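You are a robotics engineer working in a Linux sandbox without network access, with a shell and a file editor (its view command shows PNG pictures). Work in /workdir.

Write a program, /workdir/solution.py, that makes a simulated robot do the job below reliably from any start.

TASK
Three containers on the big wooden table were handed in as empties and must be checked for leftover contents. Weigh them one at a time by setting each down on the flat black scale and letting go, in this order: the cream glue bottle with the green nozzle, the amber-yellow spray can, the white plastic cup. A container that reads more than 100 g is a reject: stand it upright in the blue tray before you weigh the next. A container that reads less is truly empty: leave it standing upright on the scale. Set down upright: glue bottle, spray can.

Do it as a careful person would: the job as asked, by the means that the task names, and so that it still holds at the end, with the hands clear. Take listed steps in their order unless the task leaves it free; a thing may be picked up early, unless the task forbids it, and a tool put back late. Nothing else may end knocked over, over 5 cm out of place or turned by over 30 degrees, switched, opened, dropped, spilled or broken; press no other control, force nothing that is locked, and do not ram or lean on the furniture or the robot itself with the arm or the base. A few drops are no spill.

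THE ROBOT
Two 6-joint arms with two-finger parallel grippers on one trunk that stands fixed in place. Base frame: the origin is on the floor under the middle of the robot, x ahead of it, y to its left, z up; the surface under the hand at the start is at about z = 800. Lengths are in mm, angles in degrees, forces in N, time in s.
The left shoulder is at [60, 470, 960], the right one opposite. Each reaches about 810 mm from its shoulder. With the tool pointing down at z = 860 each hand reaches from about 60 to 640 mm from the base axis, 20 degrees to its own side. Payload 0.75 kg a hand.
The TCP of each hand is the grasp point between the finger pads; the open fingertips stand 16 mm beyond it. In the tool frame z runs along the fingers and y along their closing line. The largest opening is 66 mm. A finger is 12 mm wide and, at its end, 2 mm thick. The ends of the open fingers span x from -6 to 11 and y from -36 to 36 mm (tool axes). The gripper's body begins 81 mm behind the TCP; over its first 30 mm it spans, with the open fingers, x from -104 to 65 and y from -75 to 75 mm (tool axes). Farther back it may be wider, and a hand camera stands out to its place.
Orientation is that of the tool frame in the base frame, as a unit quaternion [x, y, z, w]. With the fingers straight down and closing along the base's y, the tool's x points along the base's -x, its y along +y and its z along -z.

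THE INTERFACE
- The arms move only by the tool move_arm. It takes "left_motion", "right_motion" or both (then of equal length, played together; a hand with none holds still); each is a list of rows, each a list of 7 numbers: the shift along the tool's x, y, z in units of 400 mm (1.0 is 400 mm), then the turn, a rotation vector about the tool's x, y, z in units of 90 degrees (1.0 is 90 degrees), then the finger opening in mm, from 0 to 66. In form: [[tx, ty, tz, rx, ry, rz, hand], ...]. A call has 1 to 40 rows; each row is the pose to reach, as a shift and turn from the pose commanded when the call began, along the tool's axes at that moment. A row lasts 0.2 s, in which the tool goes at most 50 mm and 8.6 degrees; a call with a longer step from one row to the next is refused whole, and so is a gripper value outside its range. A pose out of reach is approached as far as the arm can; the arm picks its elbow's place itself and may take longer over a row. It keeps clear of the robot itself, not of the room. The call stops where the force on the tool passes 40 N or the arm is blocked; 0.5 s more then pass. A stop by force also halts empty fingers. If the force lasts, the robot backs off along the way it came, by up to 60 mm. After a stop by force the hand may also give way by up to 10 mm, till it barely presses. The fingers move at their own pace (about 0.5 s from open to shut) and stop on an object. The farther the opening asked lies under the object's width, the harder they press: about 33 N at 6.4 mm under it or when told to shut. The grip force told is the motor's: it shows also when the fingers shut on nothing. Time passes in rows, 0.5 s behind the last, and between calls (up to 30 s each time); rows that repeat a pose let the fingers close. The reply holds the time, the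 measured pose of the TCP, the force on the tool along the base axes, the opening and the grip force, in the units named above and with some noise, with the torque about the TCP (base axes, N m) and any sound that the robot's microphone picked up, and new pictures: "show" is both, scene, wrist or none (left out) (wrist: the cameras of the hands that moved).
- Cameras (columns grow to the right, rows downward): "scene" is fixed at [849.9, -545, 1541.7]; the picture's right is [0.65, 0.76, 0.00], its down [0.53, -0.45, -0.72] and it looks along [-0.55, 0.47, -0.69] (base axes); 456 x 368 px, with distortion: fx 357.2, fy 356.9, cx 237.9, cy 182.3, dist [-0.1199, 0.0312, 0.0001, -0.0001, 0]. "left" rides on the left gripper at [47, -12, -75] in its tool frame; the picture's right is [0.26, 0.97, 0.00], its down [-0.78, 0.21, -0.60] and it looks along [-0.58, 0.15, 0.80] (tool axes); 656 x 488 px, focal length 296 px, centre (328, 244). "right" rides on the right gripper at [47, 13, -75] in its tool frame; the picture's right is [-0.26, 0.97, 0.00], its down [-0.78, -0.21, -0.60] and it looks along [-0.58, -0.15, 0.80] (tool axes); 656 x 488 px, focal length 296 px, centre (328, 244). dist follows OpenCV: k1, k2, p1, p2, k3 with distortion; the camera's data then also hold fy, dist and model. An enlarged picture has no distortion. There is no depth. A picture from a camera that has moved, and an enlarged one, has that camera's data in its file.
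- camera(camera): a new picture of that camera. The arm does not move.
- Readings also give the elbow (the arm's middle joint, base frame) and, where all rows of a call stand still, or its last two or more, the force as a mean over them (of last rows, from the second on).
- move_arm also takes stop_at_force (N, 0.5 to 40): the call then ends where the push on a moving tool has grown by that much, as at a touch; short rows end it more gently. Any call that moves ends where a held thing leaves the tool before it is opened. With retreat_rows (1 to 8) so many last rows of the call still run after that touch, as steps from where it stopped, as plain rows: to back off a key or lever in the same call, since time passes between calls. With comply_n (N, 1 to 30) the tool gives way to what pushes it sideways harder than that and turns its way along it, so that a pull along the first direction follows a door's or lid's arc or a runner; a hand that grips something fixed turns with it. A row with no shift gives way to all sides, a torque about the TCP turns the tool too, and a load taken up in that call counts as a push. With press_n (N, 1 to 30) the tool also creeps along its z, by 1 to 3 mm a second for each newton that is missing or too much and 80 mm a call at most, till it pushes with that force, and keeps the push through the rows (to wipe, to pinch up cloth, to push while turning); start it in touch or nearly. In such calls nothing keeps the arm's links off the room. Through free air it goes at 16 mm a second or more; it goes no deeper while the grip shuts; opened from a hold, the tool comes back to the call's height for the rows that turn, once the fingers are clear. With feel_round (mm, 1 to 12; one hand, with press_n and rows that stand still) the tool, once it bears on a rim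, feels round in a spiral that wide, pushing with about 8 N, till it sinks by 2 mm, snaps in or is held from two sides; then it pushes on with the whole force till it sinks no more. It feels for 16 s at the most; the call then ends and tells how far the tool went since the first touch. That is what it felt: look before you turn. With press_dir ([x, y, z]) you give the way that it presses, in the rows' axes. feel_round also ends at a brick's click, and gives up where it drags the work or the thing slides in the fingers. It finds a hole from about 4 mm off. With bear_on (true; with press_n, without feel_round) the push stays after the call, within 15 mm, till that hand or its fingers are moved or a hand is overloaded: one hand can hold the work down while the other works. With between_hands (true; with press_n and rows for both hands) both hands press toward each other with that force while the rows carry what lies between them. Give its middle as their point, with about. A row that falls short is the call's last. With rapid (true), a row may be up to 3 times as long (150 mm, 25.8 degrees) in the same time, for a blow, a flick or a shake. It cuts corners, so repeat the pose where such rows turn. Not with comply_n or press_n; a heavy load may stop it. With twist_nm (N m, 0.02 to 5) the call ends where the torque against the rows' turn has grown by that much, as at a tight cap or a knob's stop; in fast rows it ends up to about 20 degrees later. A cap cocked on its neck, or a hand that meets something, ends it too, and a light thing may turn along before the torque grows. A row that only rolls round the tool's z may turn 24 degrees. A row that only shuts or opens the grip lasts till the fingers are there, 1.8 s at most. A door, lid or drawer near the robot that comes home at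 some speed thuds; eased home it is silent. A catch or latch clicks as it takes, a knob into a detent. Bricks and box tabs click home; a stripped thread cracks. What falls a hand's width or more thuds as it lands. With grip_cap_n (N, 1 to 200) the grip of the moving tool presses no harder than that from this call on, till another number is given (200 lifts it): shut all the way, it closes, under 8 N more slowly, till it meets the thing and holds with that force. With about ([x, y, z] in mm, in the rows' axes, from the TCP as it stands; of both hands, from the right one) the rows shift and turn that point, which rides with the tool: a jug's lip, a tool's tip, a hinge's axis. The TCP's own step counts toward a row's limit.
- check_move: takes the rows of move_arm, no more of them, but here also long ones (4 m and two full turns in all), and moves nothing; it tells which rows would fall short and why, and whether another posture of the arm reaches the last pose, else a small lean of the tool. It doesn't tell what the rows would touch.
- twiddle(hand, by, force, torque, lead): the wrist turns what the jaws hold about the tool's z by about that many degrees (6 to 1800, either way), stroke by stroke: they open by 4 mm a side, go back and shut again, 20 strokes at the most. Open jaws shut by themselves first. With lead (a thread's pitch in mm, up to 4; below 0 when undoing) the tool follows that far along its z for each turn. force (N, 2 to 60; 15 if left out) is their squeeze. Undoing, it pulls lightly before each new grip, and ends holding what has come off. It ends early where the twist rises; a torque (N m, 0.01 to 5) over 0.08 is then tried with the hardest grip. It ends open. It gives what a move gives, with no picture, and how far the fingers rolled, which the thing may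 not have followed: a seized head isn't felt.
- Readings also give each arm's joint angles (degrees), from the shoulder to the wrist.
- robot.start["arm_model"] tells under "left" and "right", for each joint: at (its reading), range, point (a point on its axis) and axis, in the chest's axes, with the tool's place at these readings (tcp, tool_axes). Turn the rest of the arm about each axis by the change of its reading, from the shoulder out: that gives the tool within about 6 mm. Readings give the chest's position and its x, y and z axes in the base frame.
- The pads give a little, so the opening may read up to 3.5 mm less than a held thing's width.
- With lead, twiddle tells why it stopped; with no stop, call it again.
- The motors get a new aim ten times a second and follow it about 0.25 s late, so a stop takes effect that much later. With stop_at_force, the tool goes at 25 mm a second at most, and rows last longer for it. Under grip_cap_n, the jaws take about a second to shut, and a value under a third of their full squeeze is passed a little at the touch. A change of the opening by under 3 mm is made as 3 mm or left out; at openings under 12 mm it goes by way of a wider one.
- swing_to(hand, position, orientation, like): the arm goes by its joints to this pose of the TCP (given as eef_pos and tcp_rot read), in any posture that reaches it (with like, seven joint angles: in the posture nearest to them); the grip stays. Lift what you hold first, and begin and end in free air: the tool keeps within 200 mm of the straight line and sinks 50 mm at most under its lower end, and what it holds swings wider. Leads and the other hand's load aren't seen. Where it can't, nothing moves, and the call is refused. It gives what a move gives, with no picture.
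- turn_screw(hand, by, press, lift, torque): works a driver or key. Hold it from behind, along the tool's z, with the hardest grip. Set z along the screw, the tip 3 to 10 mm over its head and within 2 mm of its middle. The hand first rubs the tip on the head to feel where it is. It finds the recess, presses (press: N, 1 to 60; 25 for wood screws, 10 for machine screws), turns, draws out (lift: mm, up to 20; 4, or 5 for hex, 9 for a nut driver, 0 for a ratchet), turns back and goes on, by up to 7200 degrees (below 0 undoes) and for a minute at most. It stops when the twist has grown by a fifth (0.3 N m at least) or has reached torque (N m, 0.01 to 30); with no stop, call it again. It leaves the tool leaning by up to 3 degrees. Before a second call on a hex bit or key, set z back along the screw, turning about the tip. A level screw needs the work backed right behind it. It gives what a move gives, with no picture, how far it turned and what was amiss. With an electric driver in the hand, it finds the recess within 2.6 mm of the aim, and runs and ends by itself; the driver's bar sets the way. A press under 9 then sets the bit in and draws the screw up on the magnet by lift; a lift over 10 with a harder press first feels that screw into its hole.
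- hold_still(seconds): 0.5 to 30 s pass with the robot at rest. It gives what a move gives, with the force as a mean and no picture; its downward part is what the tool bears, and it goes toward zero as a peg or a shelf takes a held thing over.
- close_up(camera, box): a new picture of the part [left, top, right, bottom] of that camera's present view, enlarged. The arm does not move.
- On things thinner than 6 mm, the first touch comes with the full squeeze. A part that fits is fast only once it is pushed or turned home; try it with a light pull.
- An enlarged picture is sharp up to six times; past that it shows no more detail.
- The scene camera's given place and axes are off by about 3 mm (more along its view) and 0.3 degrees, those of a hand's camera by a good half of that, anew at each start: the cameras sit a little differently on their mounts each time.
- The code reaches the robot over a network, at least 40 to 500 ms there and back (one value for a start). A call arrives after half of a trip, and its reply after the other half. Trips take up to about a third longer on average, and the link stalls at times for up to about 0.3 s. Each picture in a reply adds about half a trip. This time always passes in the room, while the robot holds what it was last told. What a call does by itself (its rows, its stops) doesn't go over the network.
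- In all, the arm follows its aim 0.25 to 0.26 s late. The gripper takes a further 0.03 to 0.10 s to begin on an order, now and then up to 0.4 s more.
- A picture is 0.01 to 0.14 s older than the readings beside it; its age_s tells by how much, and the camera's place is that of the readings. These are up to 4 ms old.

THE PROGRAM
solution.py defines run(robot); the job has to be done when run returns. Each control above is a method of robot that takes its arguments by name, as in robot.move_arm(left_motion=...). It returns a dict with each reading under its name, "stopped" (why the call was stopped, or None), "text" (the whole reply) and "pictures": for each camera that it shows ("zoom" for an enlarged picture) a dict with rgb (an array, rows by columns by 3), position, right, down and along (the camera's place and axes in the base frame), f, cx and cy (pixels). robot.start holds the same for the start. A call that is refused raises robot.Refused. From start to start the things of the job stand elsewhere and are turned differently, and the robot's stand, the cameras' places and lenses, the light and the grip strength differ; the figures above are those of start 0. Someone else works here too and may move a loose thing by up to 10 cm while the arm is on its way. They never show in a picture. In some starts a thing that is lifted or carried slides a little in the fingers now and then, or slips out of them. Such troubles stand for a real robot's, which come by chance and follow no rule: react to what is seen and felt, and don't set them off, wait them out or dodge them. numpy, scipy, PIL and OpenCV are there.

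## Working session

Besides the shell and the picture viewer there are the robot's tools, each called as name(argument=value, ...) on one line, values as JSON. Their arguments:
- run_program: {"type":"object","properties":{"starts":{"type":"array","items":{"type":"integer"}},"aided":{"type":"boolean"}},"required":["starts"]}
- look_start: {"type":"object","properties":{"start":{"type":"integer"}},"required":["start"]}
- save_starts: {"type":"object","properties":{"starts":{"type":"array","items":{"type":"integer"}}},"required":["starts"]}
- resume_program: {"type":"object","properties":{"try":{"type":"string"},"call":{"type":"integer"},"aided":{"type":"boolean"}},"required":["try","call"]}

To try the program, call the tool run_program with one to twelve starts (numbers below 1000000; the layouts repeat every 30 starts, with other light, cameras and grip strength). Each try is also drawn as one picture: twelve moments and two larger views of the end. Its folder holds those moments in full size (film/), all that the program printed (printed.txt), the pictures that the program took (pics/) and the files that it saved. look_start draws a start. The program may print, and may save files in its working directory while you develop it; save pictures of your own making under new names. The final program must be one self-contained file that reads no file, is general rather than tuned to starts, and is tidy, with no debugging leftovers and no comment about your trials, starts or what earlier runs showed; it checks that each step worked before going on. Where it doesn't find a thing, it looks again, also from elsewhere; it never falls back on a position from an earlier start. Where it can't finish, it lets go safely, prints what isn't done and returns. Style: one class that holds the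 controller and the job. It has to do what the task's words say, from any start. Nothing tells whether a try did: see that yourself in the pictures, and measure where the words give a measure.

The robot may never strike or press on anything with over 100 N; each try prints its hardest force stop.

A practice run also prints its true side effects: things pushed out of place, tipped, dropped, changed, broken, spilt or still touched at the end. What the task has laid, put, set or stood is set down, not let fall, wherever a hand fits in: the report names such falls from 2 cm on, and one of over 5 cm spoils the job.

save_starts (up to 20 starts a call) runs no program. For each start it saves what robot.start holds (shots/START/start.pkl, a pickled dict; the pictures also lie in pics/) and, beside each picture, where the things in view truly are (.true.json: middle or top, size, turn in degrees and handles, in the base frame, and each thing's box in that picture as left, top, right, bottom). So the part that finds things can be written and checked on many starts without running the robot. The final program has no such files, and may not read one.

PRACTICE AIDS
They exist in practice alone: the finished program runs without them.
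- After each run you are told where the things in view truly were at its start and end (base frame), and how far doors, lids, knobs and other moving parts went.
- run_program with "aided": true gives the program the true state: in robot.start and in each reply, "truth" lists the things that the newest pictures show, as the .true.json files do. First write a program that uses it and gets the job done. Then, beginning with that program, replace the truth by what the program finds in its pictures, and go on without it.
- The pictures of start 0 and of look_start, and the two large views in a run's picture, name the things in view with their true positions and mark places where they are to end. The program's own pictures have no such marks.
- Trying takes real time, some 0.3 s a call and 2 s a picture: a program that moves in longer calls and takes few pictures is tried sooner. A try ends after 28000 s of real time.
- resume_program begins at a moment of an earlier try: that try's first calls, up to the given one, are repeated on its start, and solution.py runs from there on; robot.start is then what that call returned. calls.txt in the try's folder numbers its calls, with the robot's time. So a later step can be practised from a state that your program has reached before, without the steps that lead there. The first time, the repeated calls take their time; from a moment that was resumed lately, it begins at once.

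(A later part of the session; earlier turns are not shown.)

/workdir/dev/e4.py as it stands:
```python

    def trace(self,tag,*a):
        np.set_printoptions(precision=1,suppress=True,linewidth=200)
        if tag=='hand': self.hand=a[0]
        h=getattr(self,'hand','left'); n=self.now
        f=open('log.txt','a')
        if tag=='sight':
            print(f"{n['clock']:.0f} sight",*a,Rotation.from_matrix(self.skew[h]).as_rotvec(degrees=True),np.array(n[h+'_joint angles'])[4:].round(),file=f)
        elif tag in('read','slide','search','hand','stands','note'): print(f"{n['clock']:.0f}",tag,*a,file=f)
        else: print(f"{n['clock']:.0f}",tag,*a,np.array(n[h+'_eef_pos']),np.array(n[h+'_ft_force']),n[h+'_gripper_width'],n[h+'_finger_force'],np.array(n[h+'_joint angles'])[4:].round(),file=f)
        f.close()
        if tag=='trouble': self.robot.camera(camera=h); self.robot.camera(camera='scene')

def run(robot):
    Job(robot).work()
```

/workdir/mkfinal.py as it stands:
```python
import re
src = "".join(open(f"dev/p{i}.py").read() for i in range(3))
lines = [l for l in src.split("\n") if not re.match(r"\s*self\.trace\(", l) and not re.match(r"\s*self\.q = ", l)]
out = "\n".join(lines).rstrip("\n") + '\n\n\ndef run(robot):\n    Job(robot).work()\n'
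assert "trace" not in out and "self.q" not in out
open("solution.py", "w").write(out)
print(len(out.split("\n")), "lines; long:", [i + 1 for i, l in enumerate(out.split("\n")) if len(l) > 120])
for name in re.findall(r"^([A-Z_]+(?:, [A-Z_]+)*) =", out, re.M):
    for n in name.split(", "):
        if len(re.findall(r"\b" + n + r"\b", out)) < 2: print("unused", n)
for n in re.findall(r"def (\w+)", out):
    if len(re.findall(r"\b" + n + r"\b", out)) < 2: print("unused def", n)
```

run_program(starts=[143,113,100,117,120,128], aided=true)

```text
start 143: the program ran to its end; ended at 342 s after 263 calls; force stops 0; side effects: none; picture: runs/049_start143/film.png
truly, at the start (base frame, mm): glue bottle middle [339.0, 173.0, 902.0], turned -154.0 degrees; parts scale pan top [468.0, 25.0, 818.0], turned -90.0 degrees; picking tray top [362.0, -298.0, 804.0], turned 85.0 degrees; lacquer spray can middle [507.0, 308.0, 888.0], turned 91.0 degrees; mixing cup middle [298.0, -40.0, 840.0], turned -90.0 degrees; parts scale tare button middle [364.0, -30.0, 819.0], slid to -0.0 (shut 0.0, open 2.0); picking tray middle [362.0, -298.0, 825.0], turned 85.0 degrees; parts scale middle [450.0, 25.0, 809.0], turned -90.0 degrees; lacquer spray can nozzle middle [507.0, 308.0, 985.0], slid to -0.0 (shut 0.0, open 5.0); poplar keystone middle [600.0, -200.0, 815.0], turned -85.0 degrees
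truly, at the end (base frame, mm): glue bottle middle [417.0, -394.0, 906.0], turned 146.0 degrees; parts scale pan top [468.0, 25.0, 818.0], turned -90.0 degrees; picking tray top [362.0, -298.0, 804.0], turned 85.0 degrees; lacquer spray can middle [366.0, -340.0, 892.0], turned 19.0 degrees; mixing cup middle [452.0, 33.0, 858.0], turned -64.0 degrees; lacquer spray can nozzle middle [366.0, -340.0, 989.0], slid to -0.0 (shut 0.0, open 5.0); picking tray middle [362.0, -298.0, 825.0], turned 85.0 degrees; parts scale tare button middle [364.0, -30.0, 819.0], slid to -0.0 (shut 0.0, open 2.0)
truly, parts that move: parts scale tare button slides from 0 (shut) to 2 (open) mm: -0 at the start, -0 to -0 on the way, -0 at the end; lacquer spray can nozzle slides from 0 (shut) to 5 (open) mm: -0 at the start, -0 to -0 on the way, -0 at the end; doweled stile left dowel slides from 0 (shut) to 14 (open) mm: 0 at the start, 0 to 0 on the way, 0 at the end; cordless driver switch slides from 0 (shut) to 12 (open) mm: 0 at the start, 0 to 0 on the way, 0 at the end; cordless driver direction switch slides from 0 (shut) to 12 (open) mm: 0 at the start, 0 to 0 on the way, 0 at the end
bottle: 420 g
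can: 390 g
cup: 25 g
Done: bottle -> tray, can -> tray, cup -> scale

start 113: the program ran to its end; ended at 371 s after 234 calls; force stops 0; side effects: none; picture: runs/049_start113/film.png
truly, at the start (base frame, mm): glue bottle middle [339.0, 173.0, 902.0], turned -154.0 degrees; parts scale pan top [468.0, 25.0, 818.0], turned -90.0 degrees; picking tray top [362.0, -298.0, 804.0], turned 85.0 degrees; lacquer spray can middle [507.0, 308.0, 888.0], turned 91.0 degrees; mixing cup middle [298.0, -40.0, 840.0], turned -90.0 degrees; parts scale tare button middle [364.0, -30.0, 819.0], slid to -0.0 (shut 0.0, open 2.0); picking tray middle [362.0, -298.0, 825.0], turned 85.0 degrees; parts scale middle [450.0, 25.0, 809.0], turned -90.0 degrees; lacquer spray can nozzle middle [507.0, 308.0, 985.0], slid to -0.0 (shut 0.0, open 5.0); poplar keystone middle [600.0, -200.0, 815.0], turned -85.0 degrees; rough poplar panel middle [620.0, -410.0, 809.0], turned -88.0 degrees
truly, at the end (base frame, mm): glue bottle middle [416.0, -388.0, 906.0], turned 152.0 degrees; parts scale pan top [468.0, 25.0, 818.0], turned -90.0 degrees; picking tray top [362.0, -298.0, 804.0], turned 85.0 degrees; lacquer spray can middle [363.0, -315.0, 892.0], turned -16.0 degrees; mixing cup middle [455.0, 30.0, 858.0], turned -59.0 degrees; lacquer spray can nozzle middle [363.0, -315.0, 989.0], slid to -0.0 (shut 0.0, open 5.0); picking tray middle [362.0, -298.0, 825.0], turned 85.0 degrees; parts scale tare button middle [364.0, -30.0, 819.0], slid to -0.0 (shut 0.0, open 2.0)
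truly, parts that move: parts scale tare button slides from 0 (shut) to 2 (open) mm: -0 at the start, -0 to -0 on the way, -0 at the end; lacquer spray can nozzle slides from 0 (shut) to 5 (open) mm: -0 at the start, -0 to -0 on the way, -0 at the end; doweled stile left dowel slides from 0 (shut) to 14 (open) mm: 0 at the start, 0 to 0 on the way, 0 at the end; cordless driver direction switch slides from 0 (shut) to 12 (open) mm: 0 at the start, 0 to 0 on the way, 0 at the end; cordless driver switch slides from 0 (shut) to 12 (open) mm: 0 at the start, 0 to 0 on the way, 0 at the end
bottle: 420 g
can: 390 g
cup: 25 g
Done: bottle -> tray, can -> tray, cup -> scale

start 100: the program ran to its end; ended at 409 s after 272 calls; force stops 0; side effects: none; picture: runs/049_start100/film.png
truly, at the start (base frame, mm): glue bottle middle [431.0, 209.0, 902.0], turned 56.0 degrees; parts scale pan top [518.0, 25.0, 818.0], turned -90.0 degrees; picking tray top [409.0, -380.0, 804.0], turned -101.0 degrees; lacquer spray can middle [538.0, 255.0, 888.0], turned 108.0 degrees; mixing cup middle [348.0, -40.0, 840.0], turned -90.0 degrees; lacquer spray can nozzle middle [538.0, 255.0, 985.0], slid to -0.0 (shut 0.0, open 5.0); parts scale tare button middle [414.0, -30.0, 819.0], slid to -0.0 (shut 0.0, open 2.0); parts scale middle [500.0, 25.0, 809.0], turned -90.0 degrees; picking tray middle [409.0, -380.0, 825.0], turned -101.0 degrees; poplar keystone middle [650.0, -200.0, 815.0], turned -85.0 degrees
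truly, at the end (base frame, mm): glue bottle middle [436.0, -466.0, 906.0], turned -18.0 degrees; parts scale pan top [518.0, 25.0, 818.0], turned -90.0 degrees; picking tray top [409.0, -380.0, 804.0], turned -101.0 degrees; lacquer spray can middle [399.0, -347.0, 892.0], turned 32.0 degrees; mixing cup middle [493.0, 31.0, 858.0], turned -52.0 degrees; lacquer spray can nozzle middle [399.0, -347.0, 989.0], slid to -0.0 (shut 0.0, open 5.0); picking tray middle [409.0, -380.0, 825.0], turned -101.0 degrees
truly, parts that move: lacquer spray can nozzle slides from 0 (shut) to 5 (open) mm: -0 at the start, -0 to -0 on the way, -0 at the end; parts scale tare button slides from 0 (shut) to 2 (open) mm: -0 at the start, -0 to -0 on the way, -0 at the end; cordless driver switch slides from 0 (shut) to 12 (open) mm: 0 at the start, 0 to 0 on the way, 0 at the end; cordless driver direction switch slides from 0 (shut) to 12 (open) mm: 0 at the start, 0 to 0 on the way, 0 at the end; doweled stile left dowel slides from 0 (shut) to 14 (open) mm: 0 at the start, 0 to 0 on the way, 0 at the end
bottle: 420 g
can: 390 g
cup: 25 g
Done: bottle -> tray, can -> tray, cup -> scale

start 117: the program ran to its end; ended at 241 s after 197 calls; force stops 0; side effects: none; picture: runs/049_start117/film.png
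truly, at the start (base frame, mm): glue bottle middle [477.0, 202.0, 902.0], turned 61.0 degrees; parts scale pan top [518.0, 25.0, 818.0], turned -90.0 degrees; picking tray top [452.0, -325.0, 804.0], turned -93.0 degrees; lacquer spray can middle [534.0, 326.0, 888.0], turned 44.0 degrees; mixing cup middle [348.0, -40.0, 840.0], turned -90.0 degrees; picking tray middle [452.0, -325.0, 825.0], turned -93.0 degrees; parts scale middle [500.0, 25.0, 809.0], turned -90.0 degrees; poplar keystone middle [650.0, -200.0, 815.0], turned -85.0 degrees
truly, at the end (base frame, mm): glue bottle middle [486.0, -425.0, 906.0], turned -10.0 degrees; parts scale pan top [518.0, 25.0, 818.0], turned -90.0 degrees; picking tray top [452.0, -325.0, 804.0], turned -93.0 degrees; lacquer spray can middle [433.0, -326.0, 892.0], turned -26.0 degrees; mixing cup middle [507.0, 18.0, 858.0], turned -65.0 degrees; lacquer spray can nozzle middle [433.0, -326.0, 989.0], slid to -0.0 (shut 0.0, open 5.0); picking tray middle [452.0, -325.0, 825.0], turned -93.0 degrees
truly, parts that move: lacquer spray can nozzle slides from 0 (shut) to 5 (open) mm: -0 at the start, -0 to -0 on the way, -0 at the end; parts scale tare button slides from 0 (shut) to 2 (open) mm: -0 at the start, -0 to -0 on the way, -0 at the end; cordless driver direction switch slides from 0 (shut) to 12 (open) mm: 0 at the start, 0 to 0 on the way, 0 at the end; doweled stile left dowel slides from 0 (shut) to 14 (open) mm: 0 at the start, 0 to 0 on the way, 0 at the end; cordless driver switch slides from 0 (shut) to 12 (open) mm: 0 at the start, 0 to 0 on the way, 0 at the end
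bottle: 420 g
can: 390 g
cup: 25 g
Done: bottle -> tray, can -> tray, cup -> scale

start 120: the program ran to its end; ended at 320 s after 261 calls; force stops 0; side effects: none; picture: runs/049_start120/film.png
truly, at the start (base frame, mm): glue bottle middle [359.0, 302.0, 902.0], turned 25.0 degrees; parts scale pan top [468.0, 25.0, 818.0], turned -90.0 degrees; picking tray top [365.0, -271.0, 804.0], turned 88.0 degrees; lacquer spray can middle [410.0, 196.0, 888.0], turned -102.0 degrees; mixing cup middle [298.0, -40.0, 840.0], turned -90.0 degrees; lacquer spray can nozzle middle [410.0, 196.0, 985.0], slid to -0.0 (shut 0.0, open 5.0); parts scale tare button middle [364.0, -30.0, 819.0], slid to -0.0 (shut 0.0, open 2.0); picking tray middle [365.0, -271.0, 825.0], turned 88.0 degrees; parts scale middle [450.0, 25.0, 809.0], turned -90.0 degrees; poplar keystone middle [600.0, -200.0, 815.0], turned -85.0 degrees
truly, at the end (base frame, mm): glue bottle middle [410.0, -356.0, 906.0], turned -28.0 degrees; picking tray top [365.0, -271.0, 804.0], turned 88.0 degrees; lacquer spray can middle [361.0, -256.0, 892.0], turned -164.0 degrees; mixing cup middle [457.0, 26.0, 858.0], turned -68.0 degrees; lacquer spray can nozzle middle [361.0, -256.0, 989.0], slid to -0.0 (shut 0.0, open 5.0); picking tray middle [365.0, -271.0, 825.0], turned 88.0 degrees; parts scale tare button middle [364.0, -30.0, 819.0], slid to -0.0 (shut 0.0, open 2.0)
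truly, parts that move: lacquer spray can nozzle slides from 0 (shut) to 5 (open) mm: -0 at the start, -0 to -0 on the way, -0 at the end; parts scale tare button slides from 0 (shut) to 2 (open) mm: -0 at the start, -0 to -0 on the way, -0 at the end
bottle: 420 g
can: 390 g
can: it slid in the fingers
cup: 25 g
Done: bottle -> tray, can -> tray, cup -> scale

start 128: the program ran to its end; ended at 289 s after 238 calls; force stops 0; side effects: none; picture: runs/049_start128/film.png
truly, at the start (base frame, mm): glue bottle middle [362.0, 210.0, 902.0], turned 27.0 degrees; parts scale pan top [468.0, -25.0, 818.0], turned -90.0 degrees; picking tray top [385.0, -408.0, 804.0], turned -82.0 degrees; lacquer spray can middle [501.0, 203.0, 888.0], turned 102.0 degrees; mixing cup middle [298.0, -90.0, 840.0], turned -90.0 degrees; lacquer spray can nozzle middle [501.0, 203.0, 985.0], slid to -0.0 (shut 0.0, open 5.0); parts scale tare button middle [364.0, -80.0, 819.0], slid to -0.0 (shut 0.0, open 2.0); parts scale middle [450.0, -25.0, 809.0], turned -90.0 degrees; picking tray middle [385.0, -408.0, 825.0], turned -82.0 degrees; poplar keystone middle [600.0, -250.0, 815.0], turned -85.0 degrees
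truly, at the end (base frame, mm): glue bottle middle [349.0, -504.0, 906.0], turned -39.0 degrees; parts scale pan top [468.0, -25.0, 818.0], turned -90.0 degrees; picking tray top [385.0, -408.0, 804.0], turned -82.0 degrees; lacquer spray can middle [381.0, -317.0, 892.0], turned 42.0 degrees; mixing cup middle [466.0, -12.0, 858.0], turned -53.0 degrees; lacquer spray can nozzle middle [381.0, -317.0, 989.0], slid to -0.0 (shut 0.0, open 5.0); picking tray middle [385.0, -408.0, 825.0], turned -82.0 degrees; parts scale tare button middle [364.0, -80.0, 819.0], slid to -0.0 (shut 0.0, open 2.0)
truly, parts that move: lacquer spray can nozzle slides from 0 (shut) to 5 (open) mm: -0 at the start, -0 to -0 on the way, -0 at the end; parts scale tare button slides from 0 (shut) to 2 (open) mm: -0 at the start, -0 to -0 on the way, -0 at the end; cordless driver switch slides from 0 (shut) to 12 (open) mm: 0 at the start, 0 to 0 on the way, 0 at the end; cordless driver direction switch slides from 0 (shut) to 12 (open) mm: 0 at the start, 0 to 0 on the way, 0 at the end; doweled stile left dowel slides from 0 (shut) to 14 (open) mm: 0 at the start, 0 to 0 on the way, 0 at the end
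bottle: 420 g
can: it slid in the fingers
can: 390 g
cup: 25 g
Done: bottle -> tray, can -> tray, cup -> scale
```

```bash
cd /workdir; python st.py 049
```

```text
049_start100
 l s w 64.9 g61 65.2 g61 64.9 g61 64.3 s1 s1 L0.66 [-1.8  1.7]T | held[0.4 0.4] j5 1 down[0. 0.] open[0. 0.]y0 g61 left[6. 0.]y0
 r t w 63.8 s4 s2 L0.53 [-1.4 -0.7]T | held[-0.6 -0.6] j5 -84 down[0. 0.] open[0. 0.]y1 g61 left[3. 2.]y1
049_start113
 l s w 65.2 g61 64.0 s-1 s-2 L0.68 [-0.3 -1.1]T | held[-0.4 -0.5] j5 3 down[0. 0.] open[0. 0.]y0 g61 left[2. 1.]y0
 r t w 63.6 s2 s0 L0.62 [-4.8  1.5]T | held[ 1.1 -0.3] j5 -61 down[0. 0.] open[0. 0.]y0 g61 left[11.  1.]y0
049_start117
 l s w 63.7 s1 s0 L0.65 [-0.7  1.4]T | held[0.4 0.4] j5 -1 down[0. 0.] open[0. 0.]y0 g61 left[4. 1.]y0
 r t w 64.4 s2 s0 L0.65 [0.1 2.5]T | held[-0.6  0.1] j5 -87 down[0. 0.] open[0. 0.]y0 g61 left[ 2. -1.]y2
049_start120
 l s w 64.4 s2 s1 L0.65 [-0.2 -0.1]T | held[-1.3  0.3] j5 1 down[-0.5  0.4] open[0. 0.]y0 g61 left[2. 1.]y0
    195 trouble it slid in the fingers [462.7  -1.1 979.5] [11.4
 r t w 64.2 s1 s-1 L0.72 [-3.6 -1.9]T | held[0.1 0.6] j5 -68 down[0. 0.] open[0. 0.]y1 g61 left[6. 5.]y0
049_start128
    109 trouble it slid in the fingers [487.8 194.2 968. ] [ 6.1
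 l s w 63.6 s1 s1 L0.68 [ 0.4 -0. ]T | held[0. 0.] j5 1 down[-1.3  0.2] open[0. 0.]y1 g61 left[4. 1.]y1
 r t w 64.6 s1 s0 L0.64 [ 1.4 -0.6]T | held[0. 0.] j5 -44 down[0. 0.] open[0. 0.]y1 g61 left[1. 3.]y1
049_start143
 l s w 64.7 g61 63.8 s-1 s-1 L0.62 [-2.2  0.3]T | held[-0.5  0.4] j5 4 down[-0.9  0.7] open[0. 0.]y0 g61 left[7. 1.]y0
 r t w 65.0 g61 63.6 s2 s2 L0.58 [-2.5  0.7]T | held[0.1 0.6] j5 -66 down[0. 0.] open[0. 0.]y-1 g61 left[ 5. -1.]y-1
```

```bash
cd /workdir && python mkfinal.py && python -c "import solution" && rm -rf good && mkdir good && cp dev/p0.py dev/p1.py dev/p2.py dev/e4.py solution.py good/ && sed -n '/def carry(self/,/def recover/p' solution.py
```

```text
1024 lines; long: []
unused def __init__
    def carry(self, box):
        """Takes the held thing, just high enough, to a free spot on the pan or in the tray; returns the spot."""
        hand, name = self.hold["hand"], self.hold["name"]
        self.survey([box] + [other for other in ORDER if other != name])
        for _ in range(3):
            goal, start, bed = self.spot(self.hold, box), self.held_foot(), self.at[box]
            way = self.route(self.hold, start, goal)
            if way is None:
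                way = np.array([[*place[:2], TABLE + 235] for place in (start, goal)])
            self.lift(way[0, 2])
            if self.slide() > GRASP[name]["slack"]:
                raise RuntimeError("it slid in the fingers")
            self.follow(hand, [self.carry_pose(foot) for foot in way[1:]], 25.0, 30.0)
            self.survey([box])
            if np.linalg.norm(self.at[box][:2] - bed[:2]) < 20:
                self.at[box] = bed
                break
        hover = goal + (12 + self.slide()) * UP
        if name == "can":
            self.straighten(hover + 15 * UP)
        self.follow(hand, [self.carry_pose(hover)], 12.0, 4.0)
        return goal

    def lean(self, foot):
        """The lean of the can whose foot is near here, as far as the scene camera shows it clearly."""
        pic = self.zoom(self.take("scene"), foot + 90 * UP, 125)
        if pic is None:
            return np.zeros(3)
        pose, quality = self.fit(pic, "can", foot, (28, 28), rise=12, lean=0.07)
        lean, to_eye = np.array([*pose[4:6], 0.0]), pic["position"] - pose[:3]
        front = unit(to_eye * [1, 1, 0])
        edge = pose[:3] - ROUND["can"]["mark"] * lean + GRASP["can"]["bulk"][0][0] * front
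        if not self.seen_from(pic, edge[None], ("can", "scale")):
            lean -= (lean @ front) * front
        return lean * (quality > FOUND["can"] and np.linalg.norm(lean) < 0.35)

    def straighten(self, goal):
        """Sees to it that the held can comes down upright; askew, it would roll and jam between the fingers."""
        hand = self.hold["hand"]
        self.follow(hand, [self.carry_pose(goal)], 12.0, 4.0)
        axes = turned(np.cross(self.lean(self.held_foot()), UP)) @ self.pose(hand)[1]
        self.hold["axes"] = turned(-self.bearing(self.hold, goal - self.offset(hand, goal)) * UP) @ axes

    def touch_down(self):
        """Lets the held thing sink under a light push until it gets no farther."""
        hand, name = self.hold["hand"], self.hold["name"]
        for push in (4, 5, 5, 6, 6, 6, 6, 6):
            if self.width(hand) < GRASP[name]["hangs"]:
                break
            height = self.pose(hand)[0][2]
            self.move(hand, [self.pose(hand)], hold=9, press_n=push, press_dir=list(-self.aim[hand][2]))
            if push > 4 and height - self.pose(hand)[0][2] < 1.0:
                break

    def unsnag(self, hand, height):
        """Feels whether the open fingertips drag the can; if so, they stand it up and twist off its corners."""
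        self.grip(hand, OPEN - 5)
        snagged = self.width(hand) > OPEN - 3.5
        self.grip(hand, OPEN)
        if snagged:
            tcp, axes = self.pose(hand)
            heading, tilt = np.arctan2(axes[1, 2], axes[0, 2]), np.degrees(np.arccos(-axes[2, 2]))
            ahead = turned(heading * UP)[:, 0]
            foot = tcp + self.offset(hand, tcp) + 8 * ahead
            lean = self.lean(np.array([*foot[:2], self.floor_under(foot)]))
            tcp = np.array([*tcp[:2], height]) + (10 + max(-110 * lean @ ahead, 0)) * ahead
            twist = max(np.radians([15, -15]), key=lambda t: self.hand_room(tcp, heading + t, tilt, ("can", "scale")))
            self.follow(hand, [(tcp, axes)], 5.0, 5.0)
            self.move(hand, [(tcp - 16 * UP, turned(twist * UP) @ axes)], 3.0)
        return snagged

    def let_go(self, hand, name):
        """Opens the fingers and backs the hand off; out of the cup it rises first, and the wide can is felt for."""
        grasp = GRASP[name]
        self.grip(hand, grasp["release"])
        height = self.pose(hand)[0][2]
        for _ in range(4):
            tcp, axes = self.pose(hand)
            first = 1.3 * UP if name == "cup" else -axes @ self.skew[hand][:, 2] - grasp["dip"] * UP
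            self.move(hand, [(tcp + first * far, axes) for far in (4, 10, 20, 30, 40, 50)], 25.0)
            if name != "can" or not self.unsnag(hand, height):
                break
        self.move(hand, [self.halt(hand, tcp, axes, grasp["halts"][0])], 25.0)

    def set_down(self, goal):
        """Lowers the held thing until it stands, lets go, and looks whether it stands there."""
        hand, name = self.hold["hand"], self.hold["name"]
        self.touch_down()
        self.let_go(hand, name)
        self.at[name][:3] = goal
        if self.sight(hand, name, goal - self.offset(hand, goal), 22, 18, strict=0.8) is None:
            raise RuntimeError("it is not seen standing where it was put")
        self.hold = None

    def recover(self, hand, name):
```

run_program(starts=[150,151,152,153,154,155,156,157,158,159])

```text
start 150: the program ran to its end; ended at 259 s after 208 calls; force stops 0; side effects: none; picture: runs/050_start150/film.png
truly, at the start (base frame, mm): glue bottle middle [359.0, 302.0, 902.0], turned 25.0 degrees; parts scale pan top [468.0, 25.0, 818.0], turned -90.0 degrees; picking tray top [365.0, -271.0, 804.0], turned 88.0 degrees; lacquer spray can middle [410.0, 196.0, 888.0], turned -102.0 degrees; mixing cup middle [298.0, -40.0, 840.0], turned -90.0 degrees; lacquer spray can nozzle middle [410.0, 196.0, 985.0], slid to -0.0 (shut 0.0, open 5.0); parts scale tare button middle [364.0, -30.0, 819.0], slid to -0.0 (shut 0.0, open 2.0); parts scale middle [450.0, 25.0, 809.0], turned -90.0 degrees; picking tray middle [365.0, -271.0, 825.0], turned 88.0 degrees; poplar keystone middle [600.0, -200.0, 815.0], turned -85.0 degrees
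truly, at the end (base frame, mm): glue bottle middle [407.0, -358.0, 906.0], turned -39.0 degrees; picking tray top [365.0, -271.0, 804.0], turned 88.0 degrees; lacquer spray can middle [354.0, -239.0, 892.0], turned -140.0 degrees; mixing cup middle [454.0, 25.0, 858.0], turned -64.0 degrees; lacquer spray can nozzle middle [354.0, -239.0, 989.0], slid to -0.0 (shut 0.0, open 5.0); picking tray middle [365.0, -271.0, 825.0], turned 88.0 degrees; parts scale tare button middle [364.0, -30.0, 819.0], slid to -0.0 (shut 0.0, open 2.0)
truly, parts that move: lacquer spray can nozzle slides from 0 (shut) to 5 (open) mm: -0 at the start, -0 to -0 on the way, -0 at the end; parts scale tare button slides from 0 (shut) to 2 (open) mm: -0 at the start, -0 to -0 on the way, -0 at the end
bottle: 420 g
can: 390 g
cup: 25 g
Done: bottle -> tray, can -> tray, cup -> scale

start 151: the program ran to its end; ended at 377 s after 257 calls; force stops 0; side effects: none; picture: runs/050_start151/film.png
truly, at the start (base frame, mm): glue bottle middle [327.0, 249.0, 902.0], turned 80.0 degrees; parts scale pan top [418.0, 75.0, 818.0], turned -90.0 degrees; picking tray top [350.0, -250.0, 804.0], turned -90.0 degrees; lacquer spray can middle [444.0, 272.0, 888.0], turned -37.0 degrees; mixing cup middle [248.0, 10.0, 840.0], turned -90.0 degrees; lacquer spray can nozzle middle [444.0, 272.0, 985.0], slid to -0.0 (shut 0.0, open 5.0); parts scale tare button middle [314.0, 20.0, 819.0], slid to -0.0 (shut 0.0, open 2.0); picking tray middle [350.0, -250.0, 825.0], turned -90.0 degrees; parts scale middle [400.0, 75.0, 809.0], turned -90.0 degrees; poplar keystone middle [550.0, -150.0, 815.0], turned -85.0 degrees; rough poplar panel middle [570.0, -360.0, 809.0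], turned -88.0 degrees; walnut test board middle [680.0, -160.0, 811.0], turned -87.0 degrees; sander battery pack middle [734.0, -177.0, 880.0], turned 10.0 degrees
truly, at the end (base frame, mm): glue bottle middle [379.0, -327.0, 906.0], turned 16.0 degrees; picking tray top [350.0, -250.0, 804.0], turned -90.0 degrees; lacquer spray can middle [334.0, -171.0, 892.0], turned -62.0 degrees; mixing cup middle [405.0, 59.0, 858.0], turned -68.0 degrees; lacquer spray can nozzle middle [334.0, -171.0, 989.0], slid to -0.0 (shut 0.0, open 5.0); picking tray middle [350.0, -250.0, 825.0], turned -90.0 degrees; parts scale middle [400.0, 75.0, 809.0], turned -90.0 degrees; parts scale tare button middle [314.0, 20.0, 819.0], slid to -0.0 (shut 0.0, open 2.0)
truly, parts that move: lacquer spray can nozzle slides from 0 (shut) to 5 (open) mm: -0 at the start, -0 to -0 on the way, -0 at the end; parts scale tare button slides from 0 (shut) to 2 (open) mm: -0 at the start, -0 to -0 on the way, -0 at the end; doweled stile left dowel slides from 0 (shut) to 14 (open) mm: 0 at the start, 0 to 0 on the way, 0 at the end; cordless driver switch slides from 0 (shut) to 12 (open) mm: 0 at the start, 0 to 0 on the way, 0 at the end
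bottle: stopped in row 5 (left hand): the held thing left the tool; the commanded pose is now the measured one
bottle: 420 g
can: 390 g
cup: 25 g
Done: bottle -> tray, can -> tray, cup -> scale

start 152: the program ran to its end; ended at 277 s after 210 calls; force stops 0; side effects: none; picture: runs/050_start152/film.png
truly, at the start (base frame, mm): glue bottle middle [338.0, 130.0, 902.0], turned -168.0 degrees; parts scale pan top [468.0, -25.0, 818.0], turned -90.0 degrees; picking tray top [354.0, -395.0, 804.0], turned 83.0 degrees; lacquer spray can middle [380.0, 243.0, 888.0], turned -132.0 degrees; mixing cup middle [298.0, -90.0, 840.0], turned -90.0 degrees; lacquer spray can nozzle middle [380.0, 243.0, 985.0], slid to -0.0 (shut 0.0, open 5.0); parts scale middle [450.0, -25.0, 809.0], turned -90.0 degrees; parts scale tare button middle [364.0, -80.0, 819.0], slid to -0.0 (shut 0.0, open 2.0); picking tray middle [354.0, -395.0, 825.0], turned 83.0 degrees; poplar keystone middle [600.0, -250.0, 815.0], turned -85.0 degrees
truly, at the end (base frame, mm): glue bottle middle [377.0, -486.0, 906.0], turned 118.0 degrees; parts scale pan top [468.0, -25.0, 818.0], turned -90.0 degrees; picking tray top [354.0, -395.0, 804.0], turned 83.0 degrees; lacquer spray can middle [375.0, -326.0, 892.0], turned -146.0 degrees; mixing cup middle [454.0, -7.0, 858.0], turned -95.0 degrees; lacquer spray can nozzle middle [375.0, -326.0, 989.0], slid to -0.0 (shut 0.0, open 5.0); picking tray middle [354.0, -395.0, 825.0], turned 83.0 degrees; parts scale tare button middle [364.0, -80.0, 819.0], slid to -0.0 (shut 0.0, open 2.0)
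truly, parts that move: lacquer spray can nozzle slides from 0 (shut) to 5 (open) mm: -0 at the start, -0 to -0 on the way, -0 at the end; parts scale tare button slides from 0 (shut) to 2 (open) mm: -0 at the start, -0 to -0 on the way, -0 at the end; cordless driver switch slides from 0 (shut) to 12 (open) mm: 0 at the start, 0 to 0 on the way, 0 at the end; cordless driver direction switch slides from 0 (shut) to 12 (open) mm: 0 at the start, 0 to 0 on the way, 0 at the end; doweled stile left dowel slides from 0 (shut) to 14 (open) mm: 0 at the start, 0 to 0 on the way, 0 at the end
bottle: 420 g
can: 390 g
cup: 25 g
Done: bottle -> tray, can -> tray, cup -> scale

start 153: the program ran to its end; ended at 251 s after 207 calls; force stops 0; side effects: none; picture: runs/050_start153/film.png
truly, at the start (base frame, mm): glue bottle middle [382.0, 161.0, 902.0], turned -20.0 degrees; parts scale pan top [468.0, -25.0, 818.0], turned -90.0 degrees; picking tray top [376.0, -372.0, 804.0], turned -87.0 degrees; lacquer spray can middle [510.0, 175.0, 888.0], turned 153.0 degrees; mixing cup middle [298.0, -90.0, 840.0], turned -90.0 degrees; lacquer spray can nozzle middle [510.0, 175.0, 985.0], slid to -0.0 (shut 0.0, open 5.0); parts scale tare button middle [364.0, -80.0, 819.0], slid to -0.0 (shut 0.0, open 2.0); parts scale middle [450.0, -25.0, 809.0], turned -90.0 degrees; picking tray middle [376.0, -372.0, 825.0], turned -87.0 degrees; poplar keystone middle [600.0, -250.0, 815.0], turned -85.0 degrees
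truly, at the end (base frame, mm): glue bottle middle [406.0, -464.0, 906.0], turned -70.0 degrees; parts scale pan top [468.0, -25.0, 818.0], turned -90.0 degrees; picking tray top [376.0, -372.0, 804.0], turned -87.0 degrees; lacquer spray can middle [347.0, -345.0, 892.0], turned 104.0 degrees; mixing cup middle [468.0, -17.0, 858.0], turned -96.0 degrees; lacquer spray can nozzle middle [347.0, -345.0, 989.0], slid to -0.0 (shut 0.0, open 5.0); picking tray middle [376.0, -372.0, 825.0], turned -87.0 degrees; parts scale tare button middle [364.0, -80.0, 819.0], slid to -0.0 (shut 0.0, open 2.0)
truly, parts that move: lacquer spray can nozzle slides from 0 (shut) to 5 (open) mm: -0 at the start, -0 to -0 on the way, -0 at the end; parts scale tare button slides from 0 (shut) to 2 (open) mm: -0 at the start, -0 to -0 on the way, -0 at the end; doweled stile left dowel slides from 0 (shut) to 14 (open) mm: 0 at the start, 0 to 0 on the way, 0 at the end; cordless driver direction switch slides from 0 (shut) to 12 (open) mm: 0 at the start, 0 to 0 on the way, 0 at the end; cordless driver switch slides from 0 (shut) to 12 (open) mm: 0 at the start, 0 to 0 on the way, 0 at the end
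bottle: 420 g
can: 390 g
cup: 25 g
Done: bottle -> tray, can -> tray, cup -> scale

start 154: the program ran to its end; ended at 326 s after 263 calls; force stops 0; side effects: none; picture: runs/050_start154/film.png
truly, at the start (base frame, mm): glue bottle middle [316.0, 259.0, 902.0], turned 11.0 degrees; parts scale pan top [468.0, -25.0, 818.0], turned -90.0 degrees; picking tray top [387.0, -465.0, 804.0], turned -84.0 degrees; lacquer spray can middle [496.0, 275.0, 888.0], turned 20.0 degrees; mixing cup middle [298.0, -90.0, 840.0], turned -90.0 degrees; parts scale tare button middle [364.0, -80.0, 819.0], slid to -0.0 (shut 0.0, open 2.0); lacquer spray can nozzle middle [496.0, 275.0, 985.0], slid to -0.0 (shut 0.0, open 5.0); parts scale middle [450.0, -25.0, 809.0], turned -90.0 degrees; picking tray middle [387.0, -465.0, 825.0], turned -84.0 degrees; poplar keystone middle [600.0, -250.0, 815.0], turned -85.0 degrees; rough poplar panel middle [620.0, -460.0, 809.0], turned -88.0 degrees
truly, at the end (base frame, mm): glue bottle middle [370.0, -555.0, 906.0], turned -67.0 degrees; parts scale pan top [468.0, -25.0, 818.0], turned -90.0 degrees; picking tray top [387.0, -465.0, 804.0], turned -84.0 degrees; lacquer spray can middle [428.0, -415.0, 892.0], turned -36.0 degrees; mixing cup middle [454.0, -5.0, 858.0], turned -93.0 degrees; lacquer spray can nozzle middle [428.0, -415.0, 989.0], slid to -0.0 (shut 0.0, open 5.0); picking tray middle [387.0, -465.0, 825.0], turned -84.0 degrees; parts scale tare button middle [364.0, -80.0, 819.0], slid to -0.0 (shut 0.0, open 2.0)
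truly, parts that move: parts scale tare button slides from 0 (shut) to 2 (open) mm: -0 at the start, -0 to -0 on the way, -0 at the end; lacquer spray can nozzle slides from 0 (shut) to 5 (open) mm: -0 at the start, -0 to -0 on the way, -0 at the end; cordless driver switch slides from 0 (shut) to 12 (open) mm: 0 at the start, 0 to 0 on the way, 0 at the end; doweled stile left dowel slides from 0 (shut) to 14 (open) mm: 0 at the start, 0 to 0 on the way, 0 at the end; doweled stile right dowel slides from 0 (shut) to 14 (open) mm: 0 at the start, 0 to 0 on the way, 0 at the end; cordless driver direction switch slides from 0 (shut) to 12 (open) mm: 0 at the start, 0 to 0 on the way, 0 at the end; cordless driver bit turns from 0 (shut) to 360 (open) degrees: 0 at the start, 0 to 0 on the way, 0 at the end
bottle: 420 g
can: 390 g
cup: 25 g
Done: bottle -> tray, can -> tray, cup -> scale

start 155: the program ran to its end; ended at 269 s after 220 calls; force stops 0; side effects: none; picture: runs/050_start155/film.png
truly, at the start (base frame, mm): glue bottle middle [349.0, 363.0, 902.0], turned -145.0 degrees; parts scale pan top [468.0, 75.0, 818.0], turned -90.0 degrees; picking tray top [368.0, -277.0, 804.0], turned -100.0 degrees; lacquer spray can middle [503.0, 208.0, 888.0], turned -93.0 degrees; mixing cup middle [298.0, 10.0, 840.0], turned -90.0 degrees; lacquer spray can nozzle middle [503.0, 208.0, 985.0], slid to -0.0 (shut 0.0, open 5.0); parts scale tare button middle [364.0, 20.0, 819.0], slid to -0.0 (shut 0.0, open 2.0); parts scale middle [450.0, 75.0, 809.0], turned -90.0 degrees; picking tray middle [368.0, -277.0, 825.0], turned -100.0 degrees; poplar keystone middle [600.0, -150.0, 815.0], turned -85.0 degrees
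truly, at the end (base frame, mm): glue bottle middle [403.0, -361.0, 906.0], turned 134.0 degrees; parts scale pan top [468.0, 75.0, 818.0], turned -90.0 degrees; picking tray top [368.0, -277.0, 804.0], turned -100.0 degrees; lacquer spray can middle [355.0, -262.0, 892.0], turned -140.0 degrees; mixing cup middle [454.0, 59.0, 858.0], turned -69.0 degrees; lacquer spray can nozzle middle [355.0, -262.0, 989.0], slid to -0.0 (shut 0.0, open 5.0); picking tray middle [368.0, -277.0, 825.0], turned -100.0 degrees; parts scale tare button middle [364.0, 20.0, 819.0], slid to -0.0 (shut 0.0, open 2.0); parts scale middle [450.0, 75.0, 809.0], turned -90.0 degrees
truly, parts that move: lacquer spray can nozzle slides from 0 (shut) to 5 (open) mm: -0 at the start, -0 to -0 on the way, -0 at the end; parts scale tare button slides from 0 (shut) to 2 (open) mm: -0 at the start, -0 to -0 on the way, -0 at the end; doweled stile left dowel slides from 0 (shut) to 14 (open) mm: 0 at the start, 0 to 0 on the way, 0 at the end; cordless driver direction switch slides from 0 (shut) to 12 (open) mm: 0 at the start, 0 to 0 on the way, 0 at the end; cordless driver switch slides from 0 (shut) to 12 (open) mm: 0 at the start, 0 to 0 on the way, 0 at the end
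bottle: 420 g
can: 390 g
cup: 25 g
Done: bottle -> tray, can -> tray, cup -> scale

start 156: the program ran to its end; ended at 285 s after 224 calls; force stops 0; side effects: none; picture: runs/050_start156/film.png
truly, at the start (base frame, mm): glue bottle middle [368.0, 219.0, 902.0], turned 57.0 degrees; parts scale pan top [468.0, 75.0, 818.0], turned -90.0 degrees; picking tray top [345.0, -283.0, 804.0], turned 92.0 degrees; lacquer spray can middle [523.0, 310.0, 888.0], turned 178.0 degrees; mixing cup middle [298.0, 10.0, 840.0], turned -90.0 degrees; parts scale tare button middle [364.0, 20.0, 819.0], slid to -0.0 (shut 0.0, open 2.0); lacquer spray can nozzle middle [523.0, 310.0, 985.0], slid to -0.0 (shut 0.0, open 5.0); parts scale middle [450.0, 75.0, 809.0], turned -90.0 degrees; picking tray middle [345.0, -283.0, 825.0], turned 92.0 degrees; poplar keystone middle [600.0, -150.0, 815.0], turned -85.0 degrees; rough poplar panel middle [620.0, -360.0, 809.0], turned -88.0 degrees; walnut test board middle [730.0, -160.0, 811.0], turned -87.0 degrees
truly, at the end (base frame, mm): glue bottle middle [395.0, -371.0, 906.0], turned -4.0 degrees; parts scale pan top [468.0, 75.0, 818.0], turned -90.0 degrees; picking tray top [345.0, -283.0, 804.0], turned 92.0 degrees; lacquer spray can middle [327.0, -288.0, 892.0], turned 132.0 degrees; mixing cup middle [445.0, 68.0, 858.0], turned -67.0 degrees; lacquer spray can nozzle middle [327.0, -288.0, 989.0], slid to -0.0 (shut 0.0, open 5.0); picking tray middle [345.0, -283.0, 825.0], turned 92.0 degrees; parts scale tare button middle [364.0, 20.0, 819.0], slid to -0.0 (shut 0.0, open 2.0); parts scale middle [450.0, 75.0, 809.0], turned -90.0 degrees
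truly, parts that move: parts scale tare button slides from 0 (shut) to 2 (open) mm: -0 at the start, -0 to -0 on the way, -0 at the end; lacquer spray can nozzle slides from 0 (shut) to 5 (open) mm: -0 at the start, -0 to -0 on the way, -0 at the end; cordless driver switch slides from 0 (shut) to 12 (open) mm: 0 at the start, 0 to 0 on the way, 0 at the end; doweled stile left dowel slides from 0 (shut) to 14 (open) mm: 0 at the start, 0 to 0 on the way, 0 at the end; cordless driver direction switch slides from 0 (shut) to 12 (open) mm: 0 at the start, 0 to 0 on the way, 0 at the end
bottle: 420 g
can: 390 g
cup: 25 g
Done: bottle -> tray, can -> tray, cup -> scale

start 157: the program ran to its end; ended at 263 s after 211 calls; force stops 0; side effects: none; picture: runs/050_start157/film.png
truly, at the start (base frame, mm): glue bottle middle [447.0, 314.0, 902.0], turned -111.0 degrees; parts scale pan top [518.0, 75.0, 818.0], turned -90.0 degrees; picking tray top [424.0, -230.0, 804.0], turned -95.0 degrees; lacquer spray can middle [563.0, 293.0, 888.0], turned 73.0 degrees; mixing cup middle [348.0, 10.0, 840.0], turned -90.0 degrees; lacquer spray can nozzle middle [563.0, 293.0, 985.0], slid to -0.0 (shut 0.0, open 5.0); parts scale tare button middle [414.0, 20.0, 819.0], slid to -0.0 (shut 0.0, open 2.0); picking tray middle [424.0, -230.0, 825.0], turned -95.0 degrees; parts scale middle [500.0, 75.0, 809.0], turned -90.0 degrees
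truly, at the end (base frame, mm): glue bottle middle [448.0, -315.0, 906.0], turned 178.0 degrees; parts scale pan top [518.0, 75.0, 818.0], turned -90.0 degrees; picking tray top [424.0, -230.0, 804.0], turned -95.0 degrees; lacquer spray can middle [438.0, -151.0, 892.0], turned 44.0 degrees; mixing cup middle [493.0, 69.0, 858.0], turned -71.0 degrees; lacquer spray can nozzle middle [438.0, -151.0, 989.0], slid to -0.0 (shut 0.0, open 5.0); picking tray middle [424.0, -230.0, 825.0], turned -95.0 degrees
truly, parts that move: lacquer spray can nozzle slides from 0 (shut) to 5 (open) mm: -0 at the start, -0 to -0 on the way, -0 at the end; parts scale tare button slides from 0 (shut) to 2 (open) mm: -0 at the start, -0 to -0 on the way, -0 at the end
bottle: 420 g
can: 390 g
cup: 25 g
Done: bottle -> tray, can -> tray, cup -> scale

start 158: the program ran to its end; ended at 245 s after 199 calls; force stops 0; side effects: none; picture: runs/050_start158/film.png
truly, at the start (base frame, mm): glue bottle middle [362.0, 210.0, 902.0], turned 27.0 degrees; parts scale pan top [468.0, -25.0, 818.0], turned -90.0 degrees; picking tray top [385.0, -408.0, 804.0], turned -82.0 degrees; lacquer spray can middle [501.0, 203.0, 888.0], turned 102.0 degrees; mixing cup middle [298.0, -90.0, 840.0], turned -90.0 degrees; lacquer spray can nozzle middle [501.0, 203.0, 985.0], slid to -0.0 (shut 0.0, open 5.0); parts scale middle [450.0, -25.0, 809.0], turned -90.0 degrees; parts scale tare button middle [364.0, -80.0, 819.0], slid to -0.0 (shut 0.0, open 2.0); picking tray middle [385.0, -408.0, 825.0], turned -82.0 degrees; poplar keystone middle [600.0, -250.0, 815.0], turned -85.0 degrees
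truly, at the end (base frame, mm): glue bottle middle [351.0, -510.0, 906.0], turned -43.0 degrees; parts scale pan top [468.0, -25.0, 818.0], turned -90.0 degrees; picking tray top [385.0, -408.0, 804.0], turned -82.0 degrees; lacquer spray can middle [404.0, -322.0, 892.0], turned 50.0 degrees; mixing cup middle [451.0, -22.0, 858.0], turned -82.0 degrees; lacquer spray can nozzle middle [404.0, -322.0, 989.0], slid to -0.0 (shut 0.0, open 5.0); picking tray middle [385.0, -408.0, 825.0], turned -82.0 degrees; parts scale tare button middle [364.0, -80.0, 819.0], slid to -0.0 (shut 0.0, open 2.0)
truly, parts that move: lacquer spray can nozzle slides from 0 (shut) to 5 (open) mm: -0 at the start, -0 to -0 on the way, -0 at the end; parts scale tare button slides from 0 (shut) to 2 (open) mm: -0 at the start, -0 to -0 on the way, -0 at the end; cordless driver switch slides from 0 (shut) to 12 (open) mm: 0 at the start, 0 to 0 on the way, 0 at the end; cordless driver direction switch slides from 0 (shut) to 12 (open) mm: 0 at the start, 0 to 0 on the way, 0 at the end
bottle: 420 g
can: 390 g
cup: 25 g
Done: bottle -> tray, can -> tray, cup -> scale

start 159: the program ran to its end; ended at 371 s after 253 calls; force stops 0; side effects: none; picture: runs/050_start159/film.png
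truly, at the start (base frame, mm): glue bottle middle [365.0, 148.0, 902.0], turned 160.0 degrees; parts scale pan top [468.0, -25.0, 818.0], turned -90.0 degrees; picking tray top [370.0, -354.0, 804.0], turned 90.0 degrees; lacquer spray can middle [470.0, 244.0, 888.0], turned -1.0 degrees; mixing cup middle [298.0, -90.0, 840.0], turned -90.0 degrees; lacquer spray can nozzle middle [470.0, 244.0, 985.0], slid to -0.0 (shut 0.0, open 5.0); parts scale tare button middle [364.0, -80.0, 819.0], slid to -0.0 (shut 0.0, open 2.0); parts scale middle [450.0, -25.0, 809.0], turned -90.0 degrees; picking tray middle [370.0, -354.0, 825.0], turned 90.0 degrees; poplar keystone middle [600.0, -250.0, 815.0], turned -85.0 degrees
truly, at the end (base frame, mm): glue bottle middle [407.0, -424.0, 906.0], turned 111.0 degrees; parts scale pan top [468.0, -25.0, 818.0], turned -90.0 degrees; picking tray top [370.0, -354.0, 804.0], turned 90.0 degrees; lacquer spray can middle [379.0, -269.0, 892.0], turned -3.0 degrees; mixing cup middle [456.0, 2.0, 858.0], turned -77.0 degrees; lacquer spray can nozzle middle [379.0, -269.0, 989.0], slid to -0.0 (shut 0.0, open 5.0); picking tray middle [370.0, -354.0, 825.0], turned 90.0 degrees; parts scale tare button middle [364.0, -80.0, 819.0], slid to -0.0 (shut 0.0, open 2.0)
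truly, parts that move: lacquer spray can nozzle slides from 0 (shut) to 5 (open) mm: -0 at the start, -0 to -0 on the way, -0 at the end; parts scale tare button slides from 0 (shut) to 2 (open) mm: -0 at the start, -0 to -0 on the way, -0 at the end; doweled stile left dowel slides from 0 (shut) to 14 (open) mm: 0 at the start, 0 to 0 on the way, 0 at the end
bottle: stopped in row 2 (left hand): the held thing left the tool; the commanded pose is now the measured one
bottle: 420 g
bottle: stopped in row 1 (right hand): the held thing left the tool; the commanded pose is now the measured one
can: 390 g
cup: 25 g
Done: bottle -> tray, can -> tray, cup -> scale
```

View /workdir/runs/050_start159/film.png

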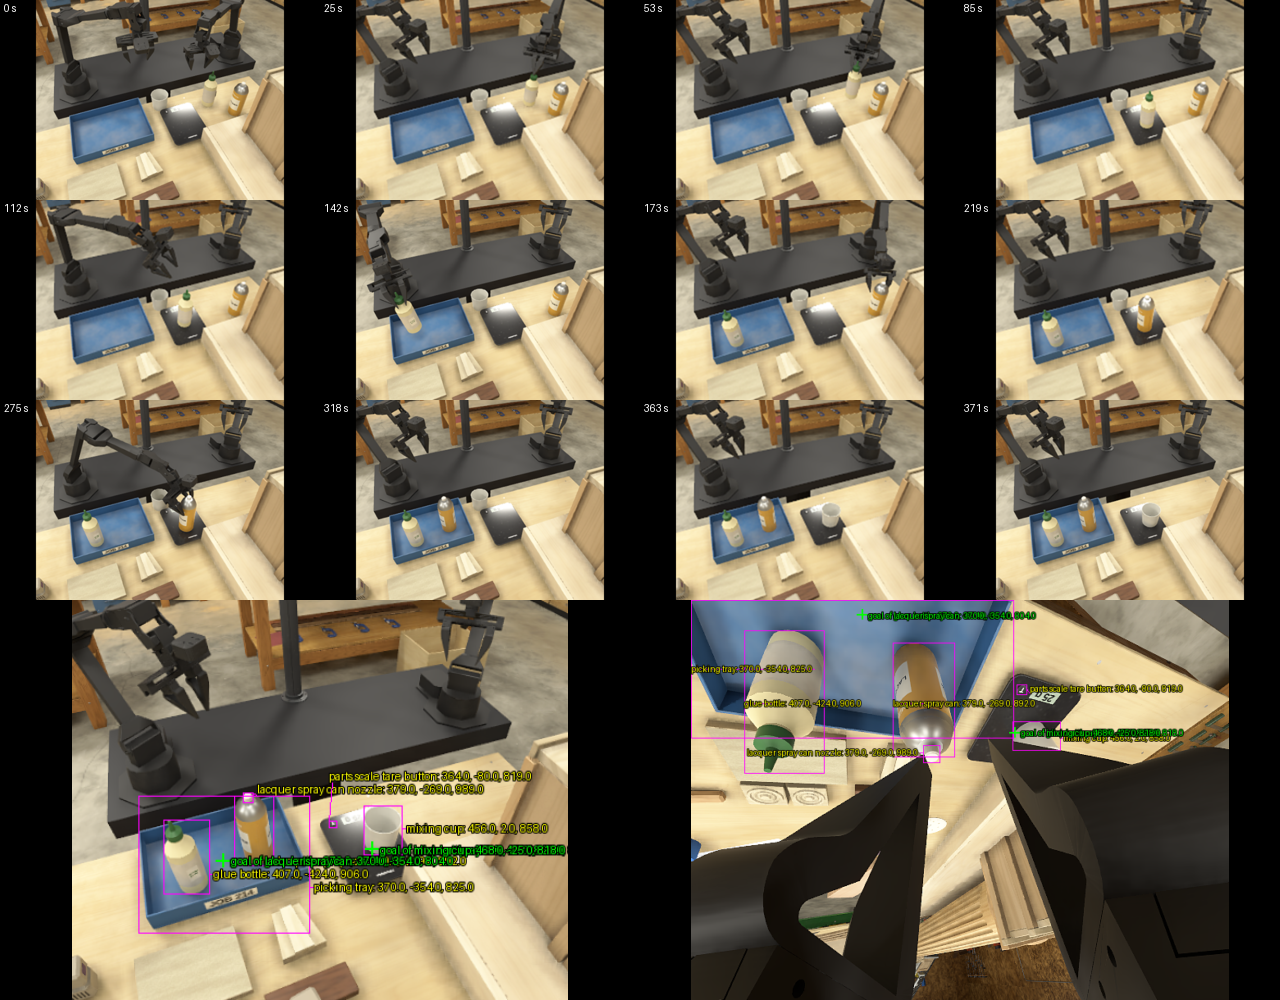

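```bash
cd /workdir && cmp solution.py good/solution.py && echo same && wc -l solution.py && grep -n "open(\|pickle\|truth\|imwrite" solution.py | head
```

```text
same
1023 solution.py
```

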